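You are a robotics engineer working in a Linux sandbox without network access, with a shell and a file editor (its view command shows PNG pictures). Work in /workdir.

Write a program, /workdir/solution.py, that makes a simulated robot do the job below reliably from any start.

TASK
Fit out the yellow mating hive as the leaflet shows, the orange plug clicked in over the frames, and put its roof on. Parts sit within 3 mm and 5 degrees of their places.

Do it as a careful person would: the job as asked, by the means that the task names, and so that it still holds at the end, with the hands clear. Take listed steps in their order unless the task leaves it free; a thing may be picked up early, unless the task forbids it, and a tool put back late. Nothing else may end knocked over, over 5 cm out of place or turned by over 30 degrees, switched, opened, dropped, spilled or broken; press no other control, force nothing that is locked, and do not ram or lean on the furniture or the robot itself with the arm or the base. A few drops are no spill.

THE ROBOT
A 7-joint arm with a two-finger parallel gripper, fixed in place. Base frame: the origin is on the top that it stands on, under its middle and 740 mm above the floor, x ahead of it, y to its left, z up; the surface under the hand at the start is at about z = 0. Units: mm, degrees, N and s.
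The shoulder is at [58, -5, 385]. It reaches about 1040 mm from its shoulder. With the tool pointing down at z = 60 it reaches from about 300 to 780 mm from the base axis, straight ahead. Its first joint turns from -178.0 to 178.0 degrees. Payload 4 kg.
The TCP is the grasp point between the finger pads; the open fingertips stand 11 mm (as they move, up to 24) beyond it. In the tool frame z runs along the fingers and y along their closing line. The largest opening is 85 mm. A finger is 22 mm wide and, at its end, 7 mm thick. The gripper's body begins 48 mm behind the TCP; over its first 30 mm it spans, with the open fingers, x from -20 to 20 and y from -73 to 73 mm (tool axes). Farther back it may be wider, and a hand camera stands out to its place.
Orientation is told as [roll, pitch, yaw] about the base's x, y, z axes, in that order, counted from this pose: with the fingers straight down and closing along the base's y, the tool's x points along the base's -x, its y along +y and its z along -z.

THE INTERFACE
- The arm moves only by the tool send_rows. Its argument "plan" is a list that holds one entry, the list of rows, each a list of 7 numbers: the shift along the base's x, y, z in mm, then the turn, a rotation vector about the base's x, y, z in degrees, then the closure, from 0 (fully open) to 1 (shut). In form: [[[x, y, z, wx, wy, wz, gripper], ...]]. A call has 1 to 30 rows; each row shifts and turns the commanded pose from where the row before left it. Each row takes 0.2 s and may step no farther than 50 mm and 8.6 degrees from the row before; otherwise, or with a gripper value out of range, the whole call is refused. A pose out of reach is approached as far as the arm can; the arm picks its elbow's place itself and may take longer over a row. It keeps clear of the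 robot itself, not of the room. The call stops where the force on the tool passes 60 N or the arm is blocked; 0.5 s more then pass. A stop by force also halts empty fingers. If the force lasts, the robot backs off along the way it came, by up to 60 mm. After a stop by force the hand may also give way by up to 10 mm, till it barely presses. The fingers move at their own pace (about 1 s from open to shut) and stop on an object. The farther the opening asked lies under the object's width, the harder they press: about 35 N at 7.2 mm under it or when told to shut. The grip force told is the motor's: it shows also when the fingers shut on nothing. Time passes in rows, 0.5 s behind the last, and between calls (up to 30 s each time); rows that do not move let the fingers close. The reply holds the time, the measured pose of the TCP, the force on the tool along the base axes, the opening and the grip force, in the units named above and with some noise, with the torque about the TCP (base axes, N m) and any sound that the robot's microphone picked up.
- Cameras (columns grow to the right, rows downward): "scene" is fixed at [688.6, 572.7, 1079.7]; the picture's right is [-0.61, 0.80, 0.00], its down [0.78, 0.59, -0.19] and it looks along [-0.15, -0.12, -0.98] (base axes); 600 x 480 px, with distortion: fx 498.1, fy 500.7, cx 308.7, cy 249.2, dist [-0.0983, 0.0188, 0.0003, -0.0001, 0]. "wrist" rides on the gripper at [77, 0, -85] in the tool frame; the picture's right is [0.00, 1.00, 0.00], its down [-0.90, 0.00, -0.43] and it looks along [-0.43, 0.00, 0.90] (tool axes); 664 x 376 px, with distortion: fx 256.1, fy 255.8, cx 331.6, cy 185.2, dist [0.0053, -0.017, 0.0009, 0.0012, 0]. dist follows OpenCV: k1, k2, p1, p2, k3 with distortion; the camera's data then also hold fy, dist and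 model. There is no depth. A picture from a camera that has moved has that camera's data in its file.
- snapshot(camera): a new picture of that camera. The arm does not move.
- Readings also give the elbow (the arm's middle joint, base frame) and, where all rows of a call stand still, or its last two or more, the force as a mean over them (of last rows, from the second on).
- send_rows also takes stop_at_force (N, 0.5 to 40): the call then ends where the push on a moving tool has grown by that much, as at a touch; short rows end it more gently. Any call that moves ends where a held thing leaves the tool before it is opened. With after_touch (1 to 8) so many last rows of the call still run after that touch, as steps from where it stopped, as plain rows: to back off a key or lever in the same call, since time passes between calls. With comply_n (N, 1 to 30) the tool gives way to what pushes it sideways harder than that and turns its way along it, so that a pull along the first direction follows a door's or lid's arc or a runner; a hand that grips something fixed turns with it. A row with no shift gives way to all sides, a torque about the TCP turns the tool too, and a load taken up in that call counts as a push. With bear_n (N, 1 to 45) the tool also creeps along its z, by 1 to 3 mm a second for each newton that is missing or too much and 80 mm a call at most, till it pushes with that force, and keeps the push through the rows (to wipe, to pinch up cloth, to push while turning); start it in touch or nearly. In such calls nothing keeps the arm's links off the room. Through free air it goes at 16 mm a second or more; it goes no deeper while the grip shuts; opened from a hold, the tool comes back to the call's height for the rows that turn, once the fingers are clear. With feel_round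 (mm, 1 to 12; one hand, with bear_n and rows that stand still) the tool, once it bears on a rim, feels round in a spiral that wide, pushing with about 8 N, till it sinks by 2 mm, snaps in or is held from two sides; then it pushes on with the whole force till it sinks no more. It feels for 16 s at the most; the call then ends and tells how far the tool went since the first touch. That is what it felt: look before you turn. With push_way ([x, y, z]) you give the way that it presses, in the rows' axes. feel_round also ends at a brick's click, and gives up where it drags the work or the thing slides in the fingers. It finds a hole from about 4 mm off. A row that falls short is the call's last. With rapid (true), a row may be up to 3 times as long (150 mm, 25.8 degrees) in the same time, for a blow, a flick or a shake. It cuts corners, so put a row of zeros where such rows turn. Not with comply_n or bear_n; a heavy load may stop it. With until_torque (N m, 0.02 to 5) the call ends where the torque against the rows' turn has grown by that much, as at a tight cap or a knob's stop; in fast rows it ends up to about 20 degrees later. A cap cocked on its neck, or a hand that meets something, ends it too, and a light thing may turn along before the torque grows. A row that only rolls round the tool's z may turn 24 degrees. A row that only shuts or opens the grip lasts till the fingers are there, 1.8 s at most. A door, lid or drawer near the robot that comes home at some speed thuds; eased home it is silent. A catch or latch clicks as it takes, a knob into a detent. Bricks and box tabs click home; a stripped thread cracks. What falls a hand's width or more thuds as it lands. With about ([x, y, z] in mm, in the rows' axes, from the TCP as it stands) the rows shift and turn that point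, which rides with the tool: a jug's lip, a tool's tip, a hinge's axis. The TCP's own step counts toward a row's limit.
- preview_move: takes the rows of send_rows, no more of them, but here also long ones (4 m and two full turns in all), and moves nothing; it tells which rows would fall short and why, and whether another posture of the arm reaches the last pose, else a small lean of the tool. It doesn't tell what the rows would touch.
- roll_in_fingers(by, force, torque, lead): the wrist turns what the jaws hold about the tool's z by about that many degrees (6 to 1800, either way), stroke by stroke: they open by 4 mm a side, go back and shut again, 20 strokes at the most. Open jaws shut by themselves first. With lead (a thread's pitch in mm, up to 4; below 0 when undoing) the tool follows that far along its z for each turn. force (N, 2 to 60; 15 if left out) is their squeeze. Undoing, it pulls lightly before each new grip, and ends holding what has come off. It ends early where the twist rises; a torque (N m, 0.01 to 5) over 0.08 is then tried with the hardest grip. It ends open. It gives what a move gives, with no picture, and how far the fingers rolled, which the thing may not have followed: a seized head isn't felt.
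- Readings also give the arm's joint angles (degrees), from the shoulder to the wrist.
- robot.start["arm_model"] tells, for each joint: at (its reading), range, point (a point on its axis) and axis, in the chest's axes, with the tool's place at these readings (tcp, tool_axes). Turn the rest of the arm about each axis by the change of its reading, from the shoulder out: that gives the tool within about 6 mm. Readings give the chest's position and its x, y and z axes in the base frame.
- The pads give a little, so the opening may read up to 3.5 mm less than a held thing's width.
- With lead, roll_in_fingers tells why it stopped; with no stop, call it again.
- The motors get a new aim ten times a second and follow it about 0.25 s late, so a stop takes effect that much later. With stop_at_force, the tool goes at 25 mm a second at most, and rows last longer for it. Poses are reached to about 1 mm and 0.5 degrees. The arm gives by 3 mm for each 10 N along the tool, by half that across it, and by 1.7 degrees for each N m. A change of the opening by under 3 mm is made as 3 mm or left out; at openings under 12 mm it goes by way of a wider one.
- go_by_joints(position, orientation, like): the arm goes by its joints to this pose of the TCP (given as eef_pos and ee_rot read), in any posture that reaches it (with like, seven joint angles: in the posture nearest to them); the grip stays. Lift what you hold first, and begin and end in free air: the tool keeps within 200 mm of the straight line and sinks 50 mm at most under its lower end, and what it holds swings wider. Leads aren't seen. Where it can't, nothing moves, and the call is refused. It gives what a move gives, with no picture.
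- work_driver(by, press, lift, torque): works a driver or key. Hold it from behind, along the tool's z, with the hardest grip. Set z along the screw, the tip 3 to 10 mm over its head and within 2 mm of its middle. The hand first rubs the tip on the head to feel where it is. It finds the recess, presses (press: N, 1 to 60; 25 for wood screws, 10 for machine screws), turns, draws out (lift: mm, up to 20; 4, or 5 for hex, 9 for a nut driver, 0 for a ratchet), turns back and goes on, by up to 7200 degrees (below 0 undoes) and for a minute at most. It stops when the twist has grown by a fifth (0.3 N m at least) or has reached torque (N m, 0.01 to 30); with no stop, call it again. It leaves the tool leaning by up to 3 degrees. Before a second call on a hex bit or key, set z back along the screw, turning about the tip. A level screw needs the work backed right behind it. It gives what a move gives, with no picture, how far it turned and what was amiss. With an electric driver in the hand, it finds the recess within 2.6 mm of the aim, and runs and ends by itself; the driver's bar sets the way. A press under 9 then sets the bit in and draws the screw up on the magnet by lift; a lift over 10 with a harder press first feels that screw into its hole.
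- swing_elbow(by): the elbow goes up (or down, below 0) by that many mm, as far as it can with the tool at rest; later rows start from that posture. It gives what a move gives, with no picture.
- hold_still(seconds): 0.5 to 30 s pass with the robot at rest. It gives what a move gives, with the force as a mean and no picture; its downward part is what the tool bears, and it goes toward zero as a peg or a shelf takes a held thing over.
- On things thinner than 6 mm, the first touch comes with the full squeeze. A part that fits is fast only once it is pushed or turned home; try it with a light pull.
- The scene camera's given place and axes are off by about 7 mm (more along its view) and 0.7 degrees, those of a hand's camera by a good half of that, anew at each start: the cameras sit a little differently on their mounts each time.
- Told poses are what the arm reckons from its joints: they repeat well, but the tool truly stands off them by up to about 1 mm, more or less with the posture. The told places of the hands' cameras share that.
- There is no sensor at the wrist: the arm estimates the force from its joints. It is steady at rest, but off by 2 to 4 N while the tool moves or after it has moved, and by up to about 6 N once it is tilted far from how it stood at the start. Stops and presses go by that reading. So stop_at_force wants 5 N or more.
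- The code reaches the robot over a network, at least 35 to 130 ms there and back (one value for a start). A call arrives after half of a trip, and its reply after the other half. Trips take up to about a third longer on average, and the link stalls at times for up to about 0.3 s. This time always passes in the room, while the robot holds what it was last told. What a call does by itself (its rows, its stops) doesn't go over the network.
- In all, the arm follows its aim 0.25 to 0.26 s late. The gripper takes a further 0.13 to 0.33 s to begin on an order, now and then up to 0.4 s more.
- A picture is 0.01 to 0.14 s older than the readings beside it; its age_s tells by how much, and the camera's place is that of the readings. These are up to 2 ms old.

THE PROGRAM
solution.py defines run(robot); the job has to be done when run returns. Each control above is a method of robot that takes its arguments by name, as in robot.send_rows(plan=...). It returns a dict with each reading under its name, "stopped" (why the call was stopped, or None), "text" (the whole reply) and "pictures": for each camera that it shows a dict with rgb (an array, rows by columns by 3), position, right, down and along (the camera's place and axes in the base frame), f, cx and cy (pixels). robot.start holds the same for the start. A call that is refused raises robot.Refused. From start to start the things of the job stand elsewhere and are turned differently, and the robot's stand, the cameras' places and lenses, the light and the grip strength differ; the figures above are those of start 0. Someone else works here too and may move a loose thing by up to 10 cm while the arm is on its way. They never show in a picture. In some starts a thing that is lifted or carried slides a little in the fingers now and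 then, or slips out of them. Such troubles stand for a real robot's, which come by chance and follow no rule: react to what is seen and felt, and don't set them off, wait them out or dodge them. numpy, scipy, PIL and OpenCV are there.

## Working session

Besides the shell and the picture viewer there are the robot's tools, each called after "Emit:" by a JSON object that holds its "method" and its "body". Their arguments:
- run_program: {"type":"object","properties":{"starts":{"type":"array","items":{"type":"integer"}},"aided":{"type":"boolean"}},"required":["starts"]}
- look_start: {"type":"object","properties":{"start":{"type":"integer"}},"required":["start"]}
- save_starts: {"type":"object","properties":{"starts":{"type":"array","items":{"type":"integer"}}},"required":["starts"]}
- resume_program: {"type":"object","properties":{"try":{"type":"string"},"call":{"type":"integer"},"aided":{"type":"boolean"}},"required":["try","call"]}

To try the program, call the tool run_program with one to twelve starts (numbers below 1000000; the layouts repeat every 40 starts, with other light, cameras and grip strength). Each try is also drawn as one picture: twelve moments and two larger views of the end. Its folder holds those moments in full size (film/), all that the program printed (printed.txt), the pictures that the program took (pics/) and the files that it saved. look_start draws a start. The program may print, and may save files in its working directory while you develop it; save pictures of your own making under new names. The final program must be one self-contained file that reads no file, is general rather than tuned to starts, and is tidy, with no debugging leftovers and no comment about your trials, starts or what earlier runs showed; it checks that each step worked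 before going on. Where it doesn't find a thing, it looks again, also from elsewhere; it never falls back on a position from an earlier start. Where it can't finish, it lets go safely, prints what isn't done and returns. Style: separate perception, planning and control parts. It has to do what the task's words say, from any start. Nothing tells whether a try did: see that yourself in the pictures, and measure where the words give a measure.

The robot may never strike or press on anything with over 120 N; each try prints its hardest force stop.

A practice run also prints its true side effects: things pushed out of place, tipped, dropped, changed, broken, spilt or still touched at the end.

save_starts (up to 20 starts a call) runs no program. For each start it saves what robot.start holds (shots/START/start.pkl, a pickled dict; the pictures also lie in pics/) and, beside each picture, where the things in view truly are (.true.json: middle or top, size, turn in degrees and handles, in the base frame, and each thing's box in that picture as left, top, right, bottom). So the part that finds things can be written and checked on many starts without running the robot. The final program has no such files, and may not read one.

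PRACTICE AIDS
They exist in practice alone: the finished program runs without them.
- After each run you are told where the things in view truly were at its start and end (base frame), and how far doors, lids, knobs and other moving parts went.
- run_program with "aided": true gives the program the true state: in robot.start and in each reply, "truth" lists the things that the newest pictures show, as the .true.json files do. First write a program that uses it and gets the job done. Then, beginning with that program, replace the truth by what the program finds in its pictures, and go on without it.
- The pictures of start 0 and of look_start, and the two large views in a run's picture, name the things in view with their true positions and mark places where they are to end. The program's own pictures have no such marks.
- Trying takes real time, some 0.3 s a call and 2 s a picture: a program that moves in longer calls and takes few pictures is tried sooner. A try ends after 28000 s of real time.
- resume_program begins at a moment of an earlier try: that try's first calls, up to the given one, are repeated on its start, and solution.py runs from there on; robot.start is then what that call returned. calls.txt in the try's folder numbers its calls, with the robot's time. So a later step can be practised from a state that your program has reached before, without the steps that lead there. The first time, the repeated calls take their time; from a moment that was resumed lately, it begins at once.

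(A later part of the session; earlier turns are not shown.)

View /workdir/view/a.png

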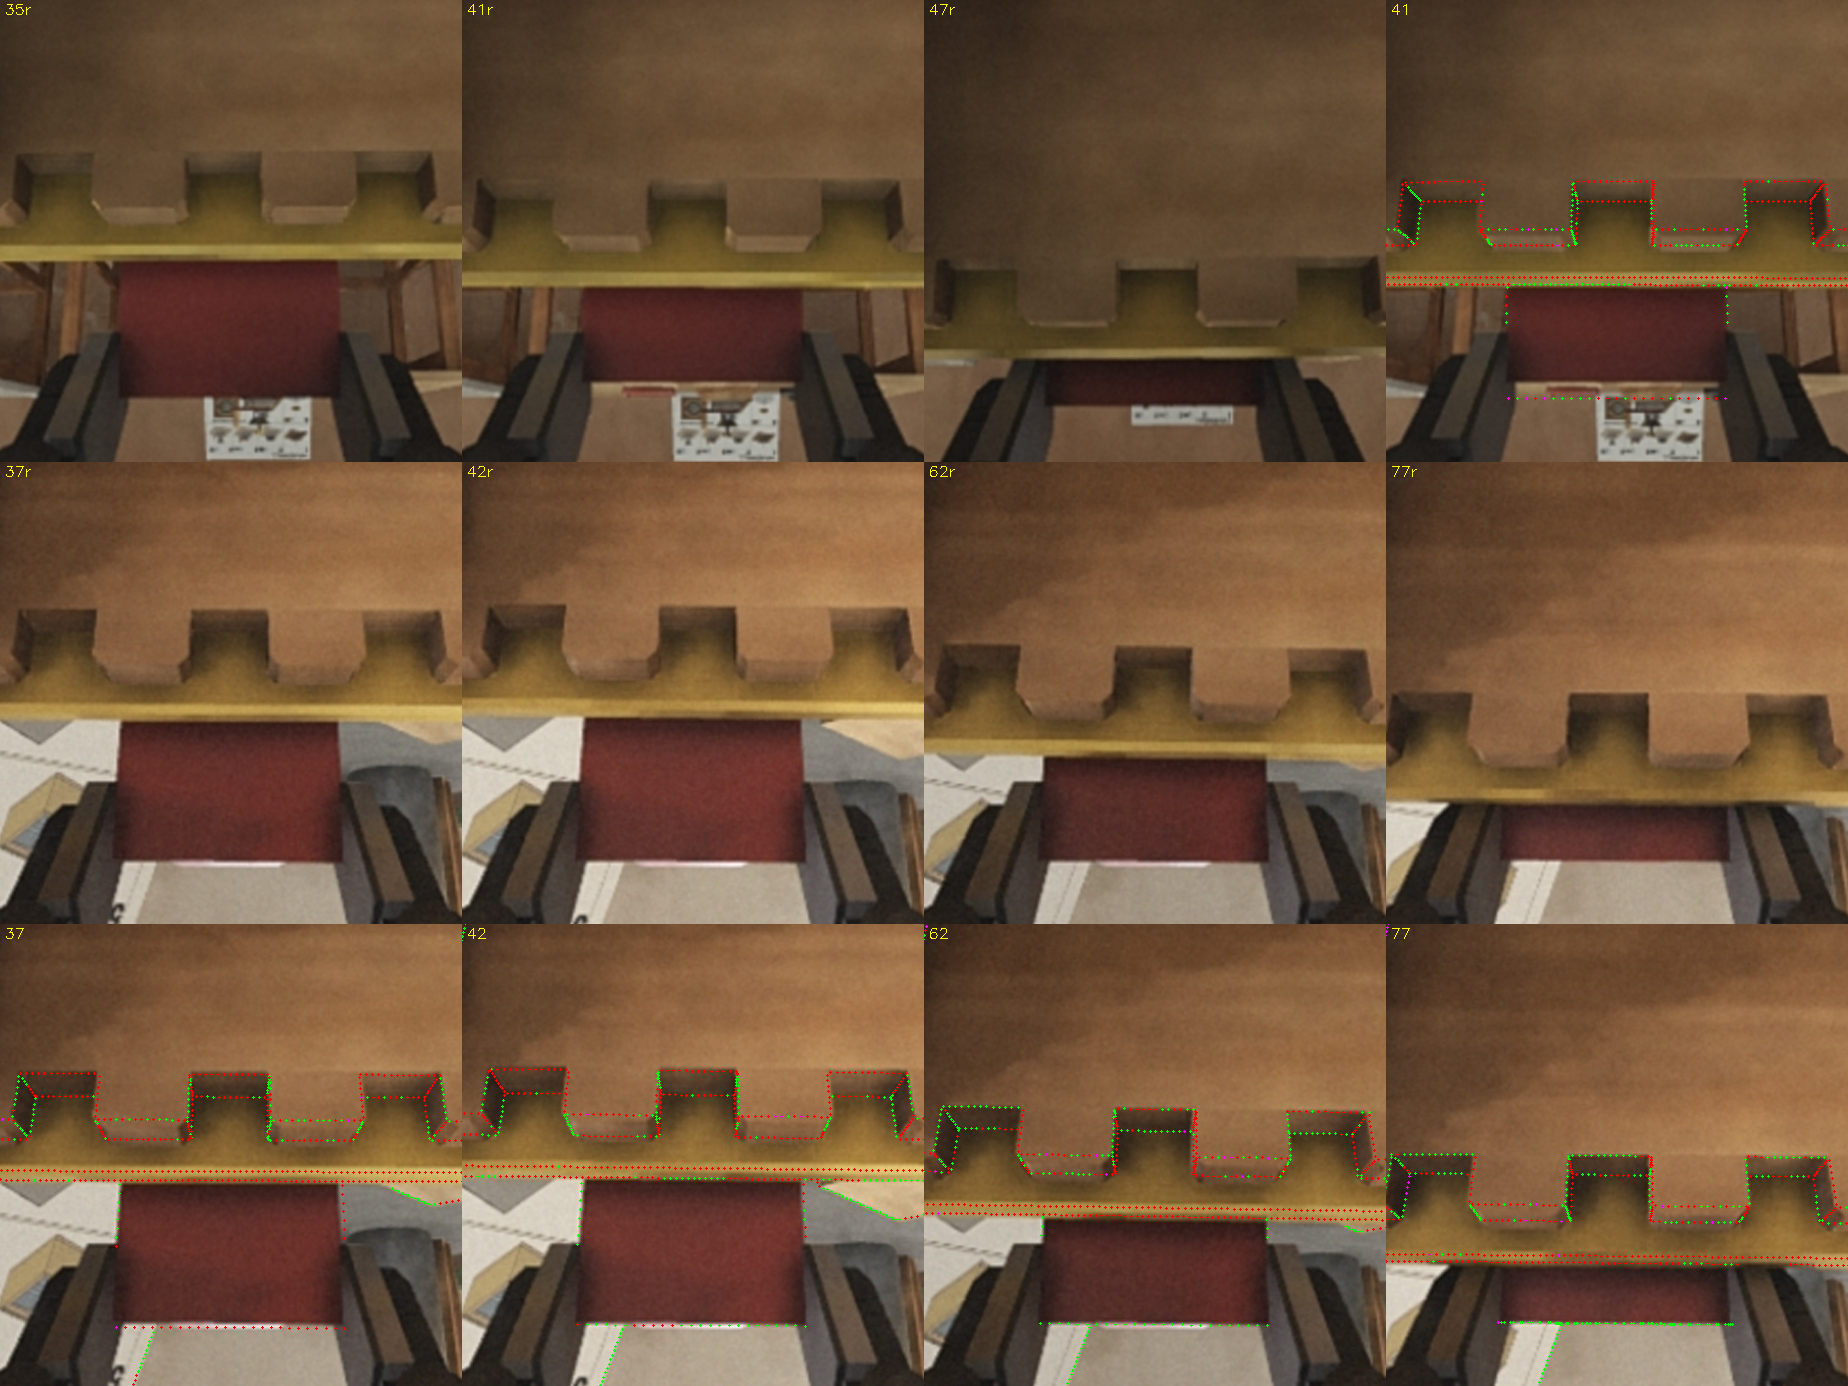

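```bash
cd /workdir/dev; python rv.py 13.4 0.9 3 - 0 375 380 13.5:354 370 376 13.0:410; cd ../runs; grep -H "left the tool\|thud" 013*/printed.txt | cut -c1-150;  grep -H "track.*moved" 013*/printed.txt | awk '{for(i=1;i<=NF;i++) if($i=="moved" && $(i+1)>8) print}' | cut -c1-120; grep -H "plan plug\|stage\|plan gate\|plan roof\|plan crown" 013*/printed.txt | cut -c1-130
```

```text
013_start2/printed.txt:[ 49    80s]    ! send_rows {}  ['heard: thud, thud'] F [-0.5, 1.6, -0.1] z 202.5
013_start2/printed.txt:[198   282s]    ! send_rows {} stopped in row 5: the held thing left the tool [] F [0.4, 0.1, -1.2] z 174.7
013_start3/printed.txt:[103   141s]    ! send_rows {} stopped in row 3: the held thing left the tool ['heard: thud'] F [2.1, 0.9, -1.0] z 260.4
013_start3/printed.txt:[200   272s]    ! send_rows {} stopped in row 5: the held thing left the tool [] F [-1.4, -1.3, -0.6] z 153.9
013_start6/printed.txt:[243   333s]    ! send_rows {} stopped in row 4: the held thing left the tool [] F [-0.8, 1.9, 0.5] z 264.6
013_start0/printed.txt:[  3    14s]   track hive W True moved 14.2 0.6 (2.7s)
013_start2/printed.txt:[  3    15s]   track hive W True moved 14.7 179.9 (3.1s)
013_start3/printed.txt:[  6    16s]   track hive W True moved 14.9 0.1 (1.9s)
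013_start3/printed.txt:[106   144s]   track feeder S True moved 37.3 16.4 
013_start3/printed.txt:[203   276s]   track frame 4 S True moved 47.1 179.1 
013_start4/printed.txt:[380   497s]   track hive W True moved 52.2 179.5 (3.1s)
013_start5/printed.txt:[  4    16s]   track hive W True moved 15.2 0.4 (2.3s)
013_start6/printed.txt:[246   338s]   track frame 3 S True moved 61.3 90.9 
013_start0/printed.txt:[ 16    31s]   plan gate None (1.7s)
013_start0/printed.txt:[ 16    31s]   stage gate cost 10.5 w50 n18 open 68/62 tilt 6->6 entry 30  (11.1s)
013_start0/printed.txt:[ 43    76s]   plan gate cost 6.7 w50 n13 open 68/62 tilt 26->43 entry 19  (4.2s)
013_start0/printed.txt:[336   439s]   plan crown board cost 2.6 w76 n36 open 85/85 tilt 20->20 entry 25  (1.6s)
013_start0/printed.txt:[375   483s]   plan plug cost 6.3 w27.5 n4 open 45.5/39.5 tilt 45->45 entry 30  (4.1s)
013_start0/printed.txt:[437   560s]   plan roof cost 5.7 w18 n102 open 36/30 tilt 60->60 entry 45  (2.8s)
013_start2/printed.txt:[ 17    36s]   plan gate cost 7.7 w50 n14 open 68/62 tilt 21->48 entry 19  (6.8s)
013_start3/printed.txt:[ 18    30s]   plan gate cost 6.7 w50 n13 open 68/62 tilt 26->43 entry 19  (4.2s)
013_start4/printed.txt:[ 17    28s]   plan gate cost 7.1 w50 n13 open 68/62 tilt 26->43 entry 19  (3.3s)
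013_start4/printed.txt:[286   371s]   plan crown board cost 2.5 w76 n36 open 85/85 tilt 20->20 entry 25  (1.6s)
013_start4/printed.txt:[325   415s]   plan plug None (0.5s)
013_start4/printed.txt:[325   415s]   stage plug cost 6.9 w27.5 n31 open 45.5/39.5 tilt 10->38 entry 30  (16.7s)
013_start4/printed.txt:[355   464s]   plan plug cost 3.5 w27.5 n23 open 45.5/39.5 tilt 52->10 entry 30  (3.4s)
013_start5/printed.txt:[ 17    31s]   plan gate cost 7.8 w50 n14 open 62/62 tilt 41->28 entry 19  (8.6s)
013_start5/printed.txt:[297   396s]   plan crown board cost 2.7 w76 n36 open 85/85 tilt 25->25 entry 25  (1.5s)
013_start5/printed.txt:[334   444s]   plan plug cost 6.2 w27.5 n10 open 45.5/39.5 tilt 50->40 entry 30  (5.9s)
013_start6/printed.txt:[ 17    34s]   plan gate None (1.4s)
013_start6/printed.txt:[ 17    34s]   stage gate cost 10.9 w50 n20 open 68/62 tilt 16->16 entry 30  (19.7s)
013_start6/printed.txt:[ 45    86s]   plan gate cost 7.0 w50 n14 open 68/62 tilt 41->28 entry 19  (4.4s)
013_start6/printed.txt:[249   342s]   stage frame 3 None 
```

View /workdir/view/a.png

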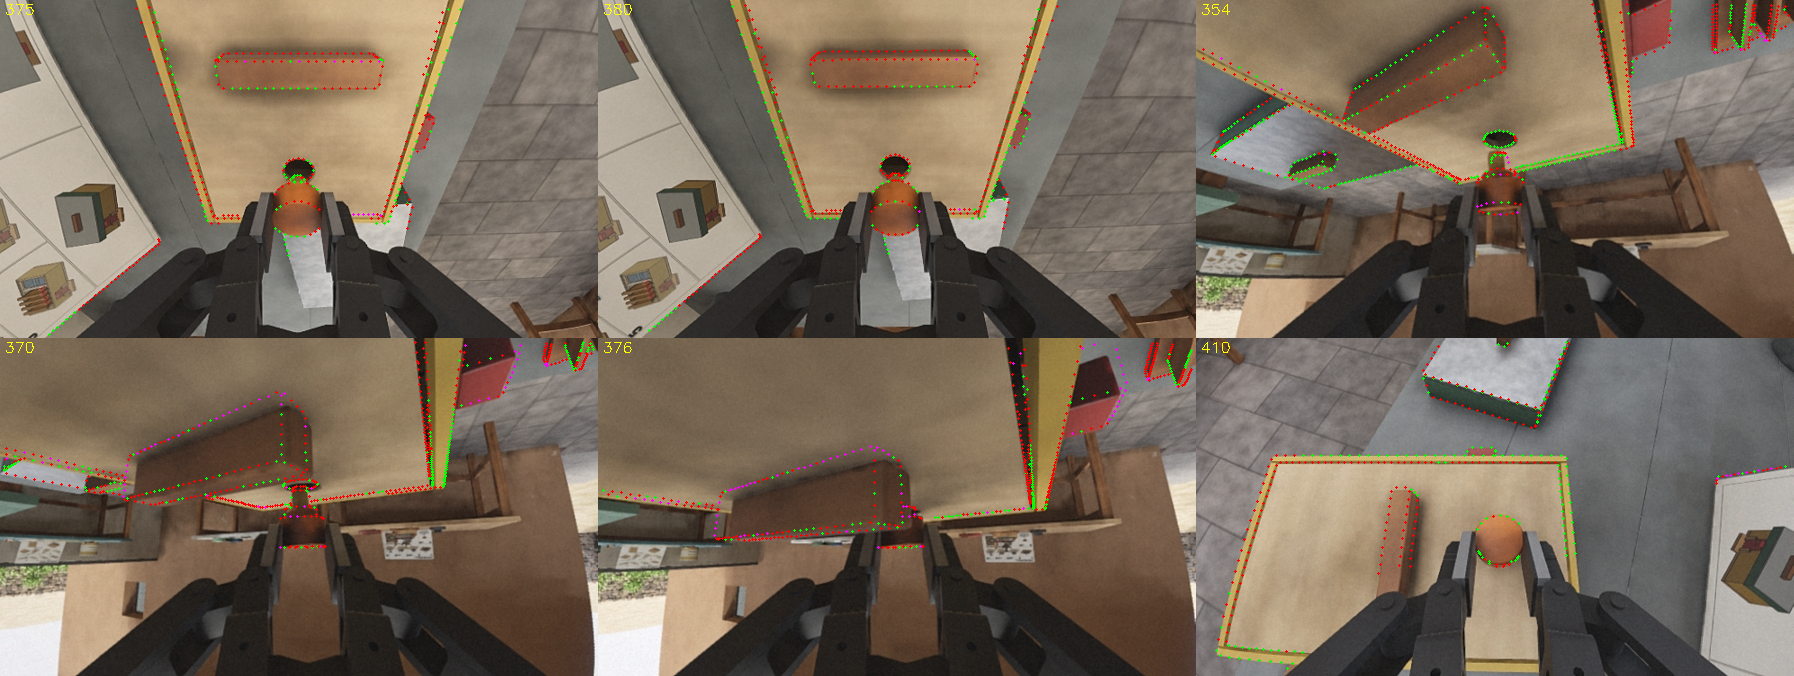

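```bash
cd /workdir/dev; ls -la; wc -l p?_*.py; cat p1_geometry.py p2_models.py
```

```text
total 344
drwxr-xr-x 2 agent agent  4096 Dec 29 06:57 .
drwxr-xr-x 8 agent agent  4096 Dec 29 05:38 ..
-rwxr-xr-x 1 agent agent    82 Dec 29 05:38 build.sh
-rw-r--r-- 1 agent agent 78329 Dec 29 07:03 core.py
-rw-r--r-- 1 agent agent  2273 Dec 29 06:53 dims.py
-rw-r--r-- 1 agent agent   520 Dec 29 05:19 e1.py
-rw-r--r-- 1 agent agent  1267 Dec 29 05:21 e2.py
-rw-r--r-- 1 agent agent  2179 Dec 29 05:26 e3.py
-rw-r--r-- 1 agent agent   121 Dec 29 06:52 ed.py
-rw-r--r-- 1 agent agent   553 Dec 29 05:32 hive1.pkl
-rw-r--r-- 1 agent agent  6632 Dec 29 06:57 hook.py
-rw-r--r-- 1 agent agent  3050 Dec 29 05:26 kin0.py
-rw-r--r-- 1 agent agent  1503 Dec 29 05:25 kin_test.py
-rw-r--r-- 1 agent agent  1466 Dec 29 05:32 m1.py
-rw-r--r-- 1 agent agent   856 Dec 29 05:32 m2.py
-rw-r--r-- 1 agent agent  1879 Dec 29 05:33 m3.py
-rw-r--r-- 1 agent agent  1236 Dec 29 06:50 m4.py
-rw-r--r-- 1 agent agent  5562 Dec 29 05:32 meas.py
-rw-r--r-- 1 agent agent   709 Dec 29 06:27 mk.py
-rw-r--r-- 1 agent agent   625 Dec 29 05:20 mont.py
-rw-r--r-- 1 agent agent  2358 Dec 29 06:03 p1_geometry.py
-rw-r--r-- 1 agent agent 11399 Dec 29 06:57 p2_models.py
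-rw-r--r-- 1 agent agent 16850 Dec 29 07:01 p3_vision.py
-rw-r--r-- 1 agent agent  9936 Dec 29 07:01 p4_kit.py
-rw-r--r-- 1 agent agent 21415 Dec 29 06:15 p5_planning.py
-rw-r--r-- 1 agent agent  4603 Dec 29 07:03 p6_control.py
-rw-r--r-- 1 agent agent 11768 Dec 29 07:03 p7_job.py
-rwxr-xr-x 1 agent agent   195 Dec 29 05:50 par.sh
-rw-r--r-- 1 agent agent  1382 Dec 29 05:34 r1.py
-rw-r--r-- 1 agent agent  2541 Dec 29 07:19 rv.py
-rw-r--r-- 1 agent agent  4284 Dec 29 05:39 s1.pkl
-rw-r--r-- 1 agent agent  3322 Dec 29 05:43 sceneerr.pkl
-rw-r--r-- 1 agent agent  1136 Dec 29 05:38 t1.py
-rw-r--r-- 1 agent agent   847 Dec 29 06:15 t10.py
-rw-r--r-- 1 agent agent   660 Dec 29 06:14 t11.py
-rw-r--r-- 1 agent agent   440 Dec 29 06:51 t12.py
-rw-r--r-- 1 agent agent   661 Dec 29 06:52 t13.py
-rw-r--r-- 1 agent agent   832 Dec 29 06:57 t14.py
-rw-r--r-- 1 agent agent   979 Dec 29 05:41 t2.py
-rw-r--r-- 1 agent agent   394 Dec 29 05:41 t3.py
-rw-r--r-- 1 agent agent  1242 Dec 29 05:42 t4.py
-rw-r--r-- 1 agent agent   505 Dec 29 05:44 t5.py
-rw-r--r-- 1 agent agent   822 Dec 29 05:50 t6.py
-rw-r--r-- 1 agent agent   713 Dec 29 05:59 t7.py
-rw-r--r-- 1 agent agent   398 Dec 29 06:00 t8.py
-rw-r--r-- 1 agent agent   479 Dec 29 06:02 t9.py
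-rw-r--r-- 1 agent agent  3866 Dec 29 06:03 tv.py
-rw-r--r-- 1 agent agent  3197 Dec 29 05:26 xlib.py
   89 p1_geometry.py
  219 p2_models.py
  296 p3_vision.py
  166 p4_kit.py
  372 p5_planning.py
  110 p6_control.py
  258 p7_job.py
 1510 total
import collections
import functools
import itertools
import warnings

import cv2
import numpy as np
from scipy.spatial.transform import Rotation

# =============================================================================
# Geometry: poses are 4 x 4 matrices, lengths are mm, angles are degrees
# =============================================================================

UP = np.array([0.0, 0.0, 1.0])


def shift(x=0.0, y=0.0, z=0.0):
    pose = np.eye(4)
    pose[:3, 3] = x, y, z
    return pose


def turn(x=0.0, y=0.0, z=0.0):
    """The turn by a rotation vector."""
    pose = np.eye(4)
    pose[:3, :3] = Rotation.from_rotvec([x, y, z], degrees=True).as_matrix()
    return pose


def inverse(pose):
    result = np.eye(4)
    result[:3, :3] = pose[:3, :3].T
    result[:3, 3] = -pose[:3, :3].T @ pose[:3, 3]
    return result


def carry(pose, points):
    return np.asarray(points, float) @ pose[:3, :3].T + pose[:3, 3]


def rotvec(matrix):
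    return Rotation.from_matrix(matrix[..., :3, :3]).as_rotvec(degrees=True)


def unit(vectors):
    return vectors / np.maximum(np.linalg.norm(vectors, axis=-1, keepdims=True), 1e-9)


def heading(vector):
    return np.degrees(np.arctan2(vector[1], vector[0]))


def apart(a, b):
    """Distance and angle between two poses."""
    return np.linalg.norm(a[:3, 3] - b[:3, 3]), np.linalg.norm(rotvec(inverse(a) @ b))


def nudged(pose, step):
    """The pose shifted by step[:3] and turned by step[3:] about its own origin, in the outer axes."""
    result = turn(*step[3:]) @ pose
    result[:3, 3] = pose[:3, 3] + step[:3]
    return result


def difference(pose, origin):
    """The step that nudges origin to pose."""
    return np.r_[pose[:3, 3] - origin[:3, 3], rotvec(pose[:3, :3] @ origin[:3, :3].T)]


def between(a, b, count):
    """Evenly spaced poses after a, up to b."""
    step = difference(b, a)
    return [nudged(a, step * (i + 1) / count) for i in range(count)]


TOOL_DOWN = turn(y=180)


def pose_of_reading(reading):
    pose = shift(*reading["eef_pos"])
    pose[:3, :3] = Rotation.from_euler("xyz", reading["ee_rot"], degrees=True).as_matrix()
    return pose @ TOOL_DOWN


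def angles_of_pose(pose):
    with warnings.catch_warnings():
        warnings.simplefilter("ignore")
        return Rotation.from_matrix((pose @ TOOL_DOWN)[:3, :3]).as_euler("xyz", degrees=True)


# =============================================================================
# Models: the parts of the kit and the robot's hand, as boxes and round rods
# =============================================================================

MATERIALS = ["yellow", "pine", "liner", "brown", "comb", "white", "red", "blue", "orange", "wax",
             "ply", "tin", "green", "hole", "paper", "robot"]
YELLOW, PINE, LINER, BROWN, COMB, WHITE, RED, BLUE, ORANGE, WAX, PLY, TIN, GREEN, HOLE, PAPER, ROBOT = range(16)
BACKGROUND = -1
CORNERS = np.array(list(itertools.product((0, 1), repeat=3)))
BOX_EDGES = [(a, b) for a in range(8) for b in range(a) if np.abs(CORNERS[a] - CORNERS[b]).sum() == 1]


class Shape:
    """Boxes are (x0, x1, y0, y1, z0, z1, material); rods, along z, are (x, y, radius, z0, z1, material)."""

    def __init__(self, boxes=(), rods=()):
        self.boxes, self.rods = list(boxes), list(rods)
        bounds = self.boxes + [(x - r, x + r, y - r, y + r, z0, z1, m) for x, y, r, z0, z1, m in self.rods]
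        bounds = np.array(bounds, float)
        self.low = np.minimum(bounds[:, 0:6:2], bounds[:, 1:6:2])
        self.high = np.maximum(bounds[:, 0:6:2], bounds[:, 1:6:2])
        self.material = bounds[:, 6].astype(int)
        self.centre = (self.low.min(0) + self.high.max(0)) / 2
        self.half = self.high.max(0) - self.centre
        self.radius = np.linalg.norm(self.half)
        count = len(self.boxes)
        corners = np.where(CORNERS, self.high[:count, None], self.low[:count, None])
        self.edges = corners[:, BOX_EDGES].reshape(-1, 2, 3)
        self.skins = {}

    def cast(self, origin, rays):
        """Distance, material and face number of what each unit ray meets first."""
        count, rows = len(self.boxes), np.arange(len(rays))
        slope = 1 / np.where(np.abs(rays) < 1e-9, 1e-9, rays)
        low, high = self.low - origin, self.high - origin
        enter = np.full((len(rays), len(low)), -np.inf)
        leave, side = -enter, np.zeros(enter.shape, int)
        for axis in range(3):
            a, b = low[:, axis] * slope[:, axis, None], high[:, axis] * slope[:, axis, None]
            near, leave = np.minimum(a, b), np.minimum(leave, np.maximum(a, b))
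            side[near > enter] = axis
            enter = np.maximum(enter, near)
        for i, (x, y, radius, *_) in enumerate(self.rods, count):
            offset = origin[:2] - (x, y)
            a, b = np.sum(rays[:, :2] ** 2, 1) + 1e-12, rays[:, :2] @ offset
            square = b * b - a * (offset @ offset - radius ** 2)
            root = np.sqrt(np.maximum(square, 0))
            side[(-b - root) / a > enter[:, i] - 1e-6, i] = 0
            enter[:, i] = np.where(square > 0, np.maximum(enter[:, i], (-b - root) / a), np.inf)
            leave[:, i] = np.minimum(leave[:, i], (-b + root) / a)
        enter[(enter > leave) | (enter < 0)] = np.inf
        first = enter.argmin(1)
        axis = side[rows, first]
        level = np.where(rays[rows, axis] > 0, self.low[first, axis], self.high[first, axis])
        return enter[rows, first], self.material[first], np.round(level * 4).astype(int) * 3 + axis

    def distance(self, points):
        """Distance of each point from the shape, below 0 inside it."""
        gap = np.maximum(self.low - points[:, None], points[:, None] - self.high)
        for i, (x, y, radius, *_) in enumerate(self.rods, len(self.boxes)):
            gap[:, i, 0], gap[:, i, 1] = np.hypot(points[:, 0] - x, points[:, 1] - y) - radius, -radius
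        return (np.linalg.norm(np.maximum(gap, 0), axis=2) + np.minimum(gap.max(2), 0)).min(1)

    def skin(self, spacing):
        """Points spread over the surface."""
        if spacing not in self.skins:
            points = []
            for low, high in zip(self.low[:len(self.boxes)], self.high):
                axes = [np.linspace(a, b, int(np.ceil((b - a) / spacing)) + 1) for a, b in zip(low, high)]
                points.append(np.stack(np.meshgrid(*axes), -1).reshape(-1, 3))
            for x, y, radius, z0, z1, _ in self.rods:
                angle = np.linspace(0, 2 * np.pi, max(12, int(6.3 * radius / spacing)), endpoint=False)
                for z in np.linspace(z0, z1, int(np.ceil((z1 - z0) / spacing)) + 1):
                    points.append(np.c_[x + radius * np.cos(angle), y + radius * np.sin(angle), 0 * angle + z])
            points = np.unique(np.vstack(points).round(2), axis=0)
            self.skins[spacing] = points[self.distance(points) > -0.1]
        return self.skins[spacing]

    def boxes_at(self, pose):
        """The boxes at a pose whose axes lie nearly along the outer ones."""
        square = shift(*pose[:3, 3])
        square[:3, :3] = np.round(pose[:3, :3])
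        corners = np.stack([carry(square, self.low), carry(square, self.high)], -1).reshape(-1, 6)
        return [(*corner, box[6]) for corner, box in zip(corners, self.boxes)]


def both_sides(axis, *box):
    """A box and its mirror image across the plane normal to an axis."""
    twin = list(box)
    twin[2 * axis:2 * axis + 2] = -box[2 * axis + 1], -box[2 * axis]
    return [box, tuple(twin)]


# The hive stands on z = 0. Its frames hang at the -x end and its entrance is in the -y wall.
FLOOR, NOTCH, LEDGE, RIM, GUIDE_TOP = 12.0, 97.0, 107.0, 114.0, 52.0
FRAME_X, EXCLUDER_X, FEEDER_X, GATE_X, HOLE_X = (-85.5, -51.7, -17.9, 15.9), 41.8, 78.0, -51.8, -68.5


def hive_shape():
    boxes = [(-121, 121, -74, 74, 0, FLOOR, LINER), (GATE_X - 40, GATE_X + 40, -104, -74, 0, FLOOR, LINER)]
    boxes += both_sides(1, -121, 121, 68, 74, FLOOR, RIM, YELLOW) + both_sides(0, 115, 121, -68, 68, FLOOR, RIM, YELLOW)
    boxes += both_sides(0, 105, 115, -68, 68, FLOOR, LEDGE, LINER) + both_sides(1, -105, 105, 58, 68, FLOOR, NOTCH, LINER)
    cuts = [-105] + [x + s * 8 for x in FRAME_X for s in (-1, 1)] + [EXCLUDER_X - 5, EXCLUDER_X + 5, 105]
    for x0, x1 in zip(cuts[::2], cuts[1::2]):
        boxes += both_sides(1, x0, x1, 58, 68, NOTCH, LEDGE, LINER)
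    boxes += both_sides(1, 47, 51, 50, 58, FLOOR, 90, LINER)
    for s in (-1, 1):
        boxes += [(GATE_X + s * 26.5, GATE_X + s * 34.5, -78.5, -74, FLOOR, GUIDE_TOP, LINER),
                  (GATE_X + s * 20, GATE_X + s * 34.5, -82.5, -78.5, FLOOR, GUIDE_TOP, LINER)]
    return Shape(boxes)


HIVE = hive_shape()

# Frames and the excluder have their origin in the middle of the top bar's upper face.
FRAME = Shape([(-7, 7, -67, 67, -10, 0, PINE), (-5, 5, -54, 54, -86, -80, PINE), (-2, 2, -48, 48, -80, -10, COMB)]
              + both_sides(1, -5, 5, 48, 54, -80, -10, PINE))
EXCLUDER = Shape([(-4, 4, -67, 67, -10, 0, WHITE), (-2, 2, -57, 57, -94.5, -88, WHITE)]
                 + both_sides(1, -2, 2, 50, 57, -88, -10, WHITE) + [(-1, 1, -50, 50, -88, -10, ROBOT)])

# The rack's origin is between its second and third slot.
RACK_FRAMES = [shift(x, 0, 94) for x in (-60, -20, 20, 60)]
RACK_EXCLUDER = shift(98, 0, 102.5)
RACK = Shape([(-80, 152, -50, 50, 0, 8, BROWN)]
             + [(x + s * gap, x + s * (gap + 4.5), -30, 30, 8, 30, BROWN) for s in (-1, 1)
                for x, gap in ((-60, 6), (-20, 6), (20, 6), (60, 6), (98, 3), (133, 2.5))])

# The gate's origin is at the foot of its back; its lug points to -y.
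GATE = Shape([(-25, 25, -3, 0, 7, 80, RED), (-13, 13, -19, -3, 62, 80, RED)]
             + both_sides(0, 15.5, 25, -3, 0, 0, 7, RED) + both_sides(0, 3.5, 8.5, -3, 0, 0, 7, RED))
FEEDER = Shape([(-22, 22, -53, 53, 0, 3, BLUE), (-22, 22, -6, 6, 76, 90, BLUE)]
               + both_sides(0, 22, 25, -56, 56, 0, 90, BLUE) + both_sides(1, -22, 22, 53, 56, 0, 90, BLUE))

# The plug's origin is under its head.
PLUG = Shape(rods=[(0, 0, 13.8, 0.1, 15.8, ORANGE), (0, 0, 9.3, -5.8, 0.1, ORANGE),
                   (0, 0, 5.3, -16, -5.8, WAX), (0, 0, 3.9, -19, -16, WAX)])
REST = Shape(rods=[(0, 0, 23, 0, 24, BROWN), (0, 0, 10.5, 23, 24.05, HOLE)])
BOARD = Shape([(-114, 114, -67, 67, 0, 5, PLY), (-6, 6, -37.7, 37.7, 5, 23, BROWN)], [(HOLE_X, 0, 10.3, 4, 5.05, HOLE)])
ROOF = Shape([(-130.5, 130.5, -83.5, 83.5, 38.5, 40, TIN), (-45, 45, -8.7, 8.7, 40, 62, BROWN)]
             + both_sides(0, 124, 130, -83, 83, 0, 38.5, GREEN) + both_sides(1, -124, 124, 77, 83, 0, 38.5, GREEN))

# The leaflet leans back from its foot.
LEAFLET = Shape([(-210, 210, 0, 3, 10, 307, PAPER), (-200, 200, 1, 3, 0, 10, ROBOT)])
LEAFLET_LEAN = turn(x=-31.3)

# The robot's own plate, column and pole, in the base frame.
STAND = Shape([(-95, 127, -145, 218, 0, 103, ROBOT)], [(60, 0, 50, 103, 430, ROBOT), (-60, 165, 30, 103, 1200, ROBOT)])


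def fingertip(width):
    """How far the fingertips stand beyond the TCP at this opening."""
    return np.sqrt(57.5 ** 2 - (width / 2 - 5.7) ** 2) - 33.0


@functools.lru_cache(None)
def finger_shape(width):
    y, z = width / 2, fingertip(width)
    boxes = []
    for box in ((-11, 11, y, y + 7.8, z - 10, z), (-11, 11, y, y + 9.5, z - 20, z - 10),
                (-11, 11, y, y + 12, z - 30, z - 20), (-12, 12, y, y + 16, z - 38, z - 30),
                (-14, 14, y, y + 31, z - 58, z - 38), (-19.5, 19.5, y - 2, y + 14, z - 58, z - 39)):
        boxes += both_sides(1, *box, ROBOT)
    return Shape(boxes)


@functools.lru_cache(None)
def knuckle_shape(width):
    span, z = max(width / 2 + 31, 48), fingertip(width) - 58
    return Shape([(-20, 20, -span, span, -62, z, ROBOT), (-20, 20, -max(span, 64), max(span, 64), -100, -62, ROBOT)])


@functools.lru_cache(None)
def palm_shape(width):
    fittings = [(36, 70, -6, 6, -128, -94, ROBOT), (64, 101, -15, 15, -121, -80, ROBOT),
                (-64, -36, -18, 18, -128, -82, ROBOT), (38, 80, -47, 47, -172, -138, ROBOT)]
    return Shape(knuckle_shape(width).boxes + fittings, [(0, 0, 39, -140, -78, ROBOT), (0, 0, 47, -200, -140, ROBOT)])


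def handle(point, closing, width, slides=(0,), tilts=range(-70, 71, 5)):
    """A place to pinch along a thing's "x" or "y". The hand may slide across it, and tilt from straight down."""
    return shift(*point) @ turn(z=90 * (closing == "x")) @ TOOL_DOWN, width, slides, tilts


class Thing:
    """A rigid body whose pose is known in the base frame, or relative to the thing that carries it.

    `marks` are the materials by which it is spotted, `rests` the ways in which it can lie on the table,
    `period` is the turn about its z that leaves it the same, and `handles` tell where it can be pinched.
    """

    def __init__(self, name, shape, marks=(), rests=(np.eye(4),), period=360, handles=()):
        self.name, self.shape, self.marks, self.period, self.handles = name, shape, marks, period, handles
        self.rests = [shift(z=-carry(rest, shape.skin(6))[:, 2].min()) @ rest for rest in rests]
        self.carrier, self.local = None, None

    @property
    def known(self):
        return self.local is not None and (self.carrier is None or self.carrier.known)

    @property
    def pose(self):
        return self.local if self.carrier is None else self.carrier.pose @ self.local

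    @pose.setter
    def pose(self, pose):
        self.local = pose if self.carrier is None else inverse(self.carrier.pose) @ pose

    @property
    def centre(self):
        return carry(self.pose, self.shape.centre)

    def ride(self, carrier):
        pose = self.pose
        self.carrier = carrier
        self.pose = pose

    def rides(self, other):
        return self.carrier is not None and (self.carrier is other or self.carrier.rides(other))
```

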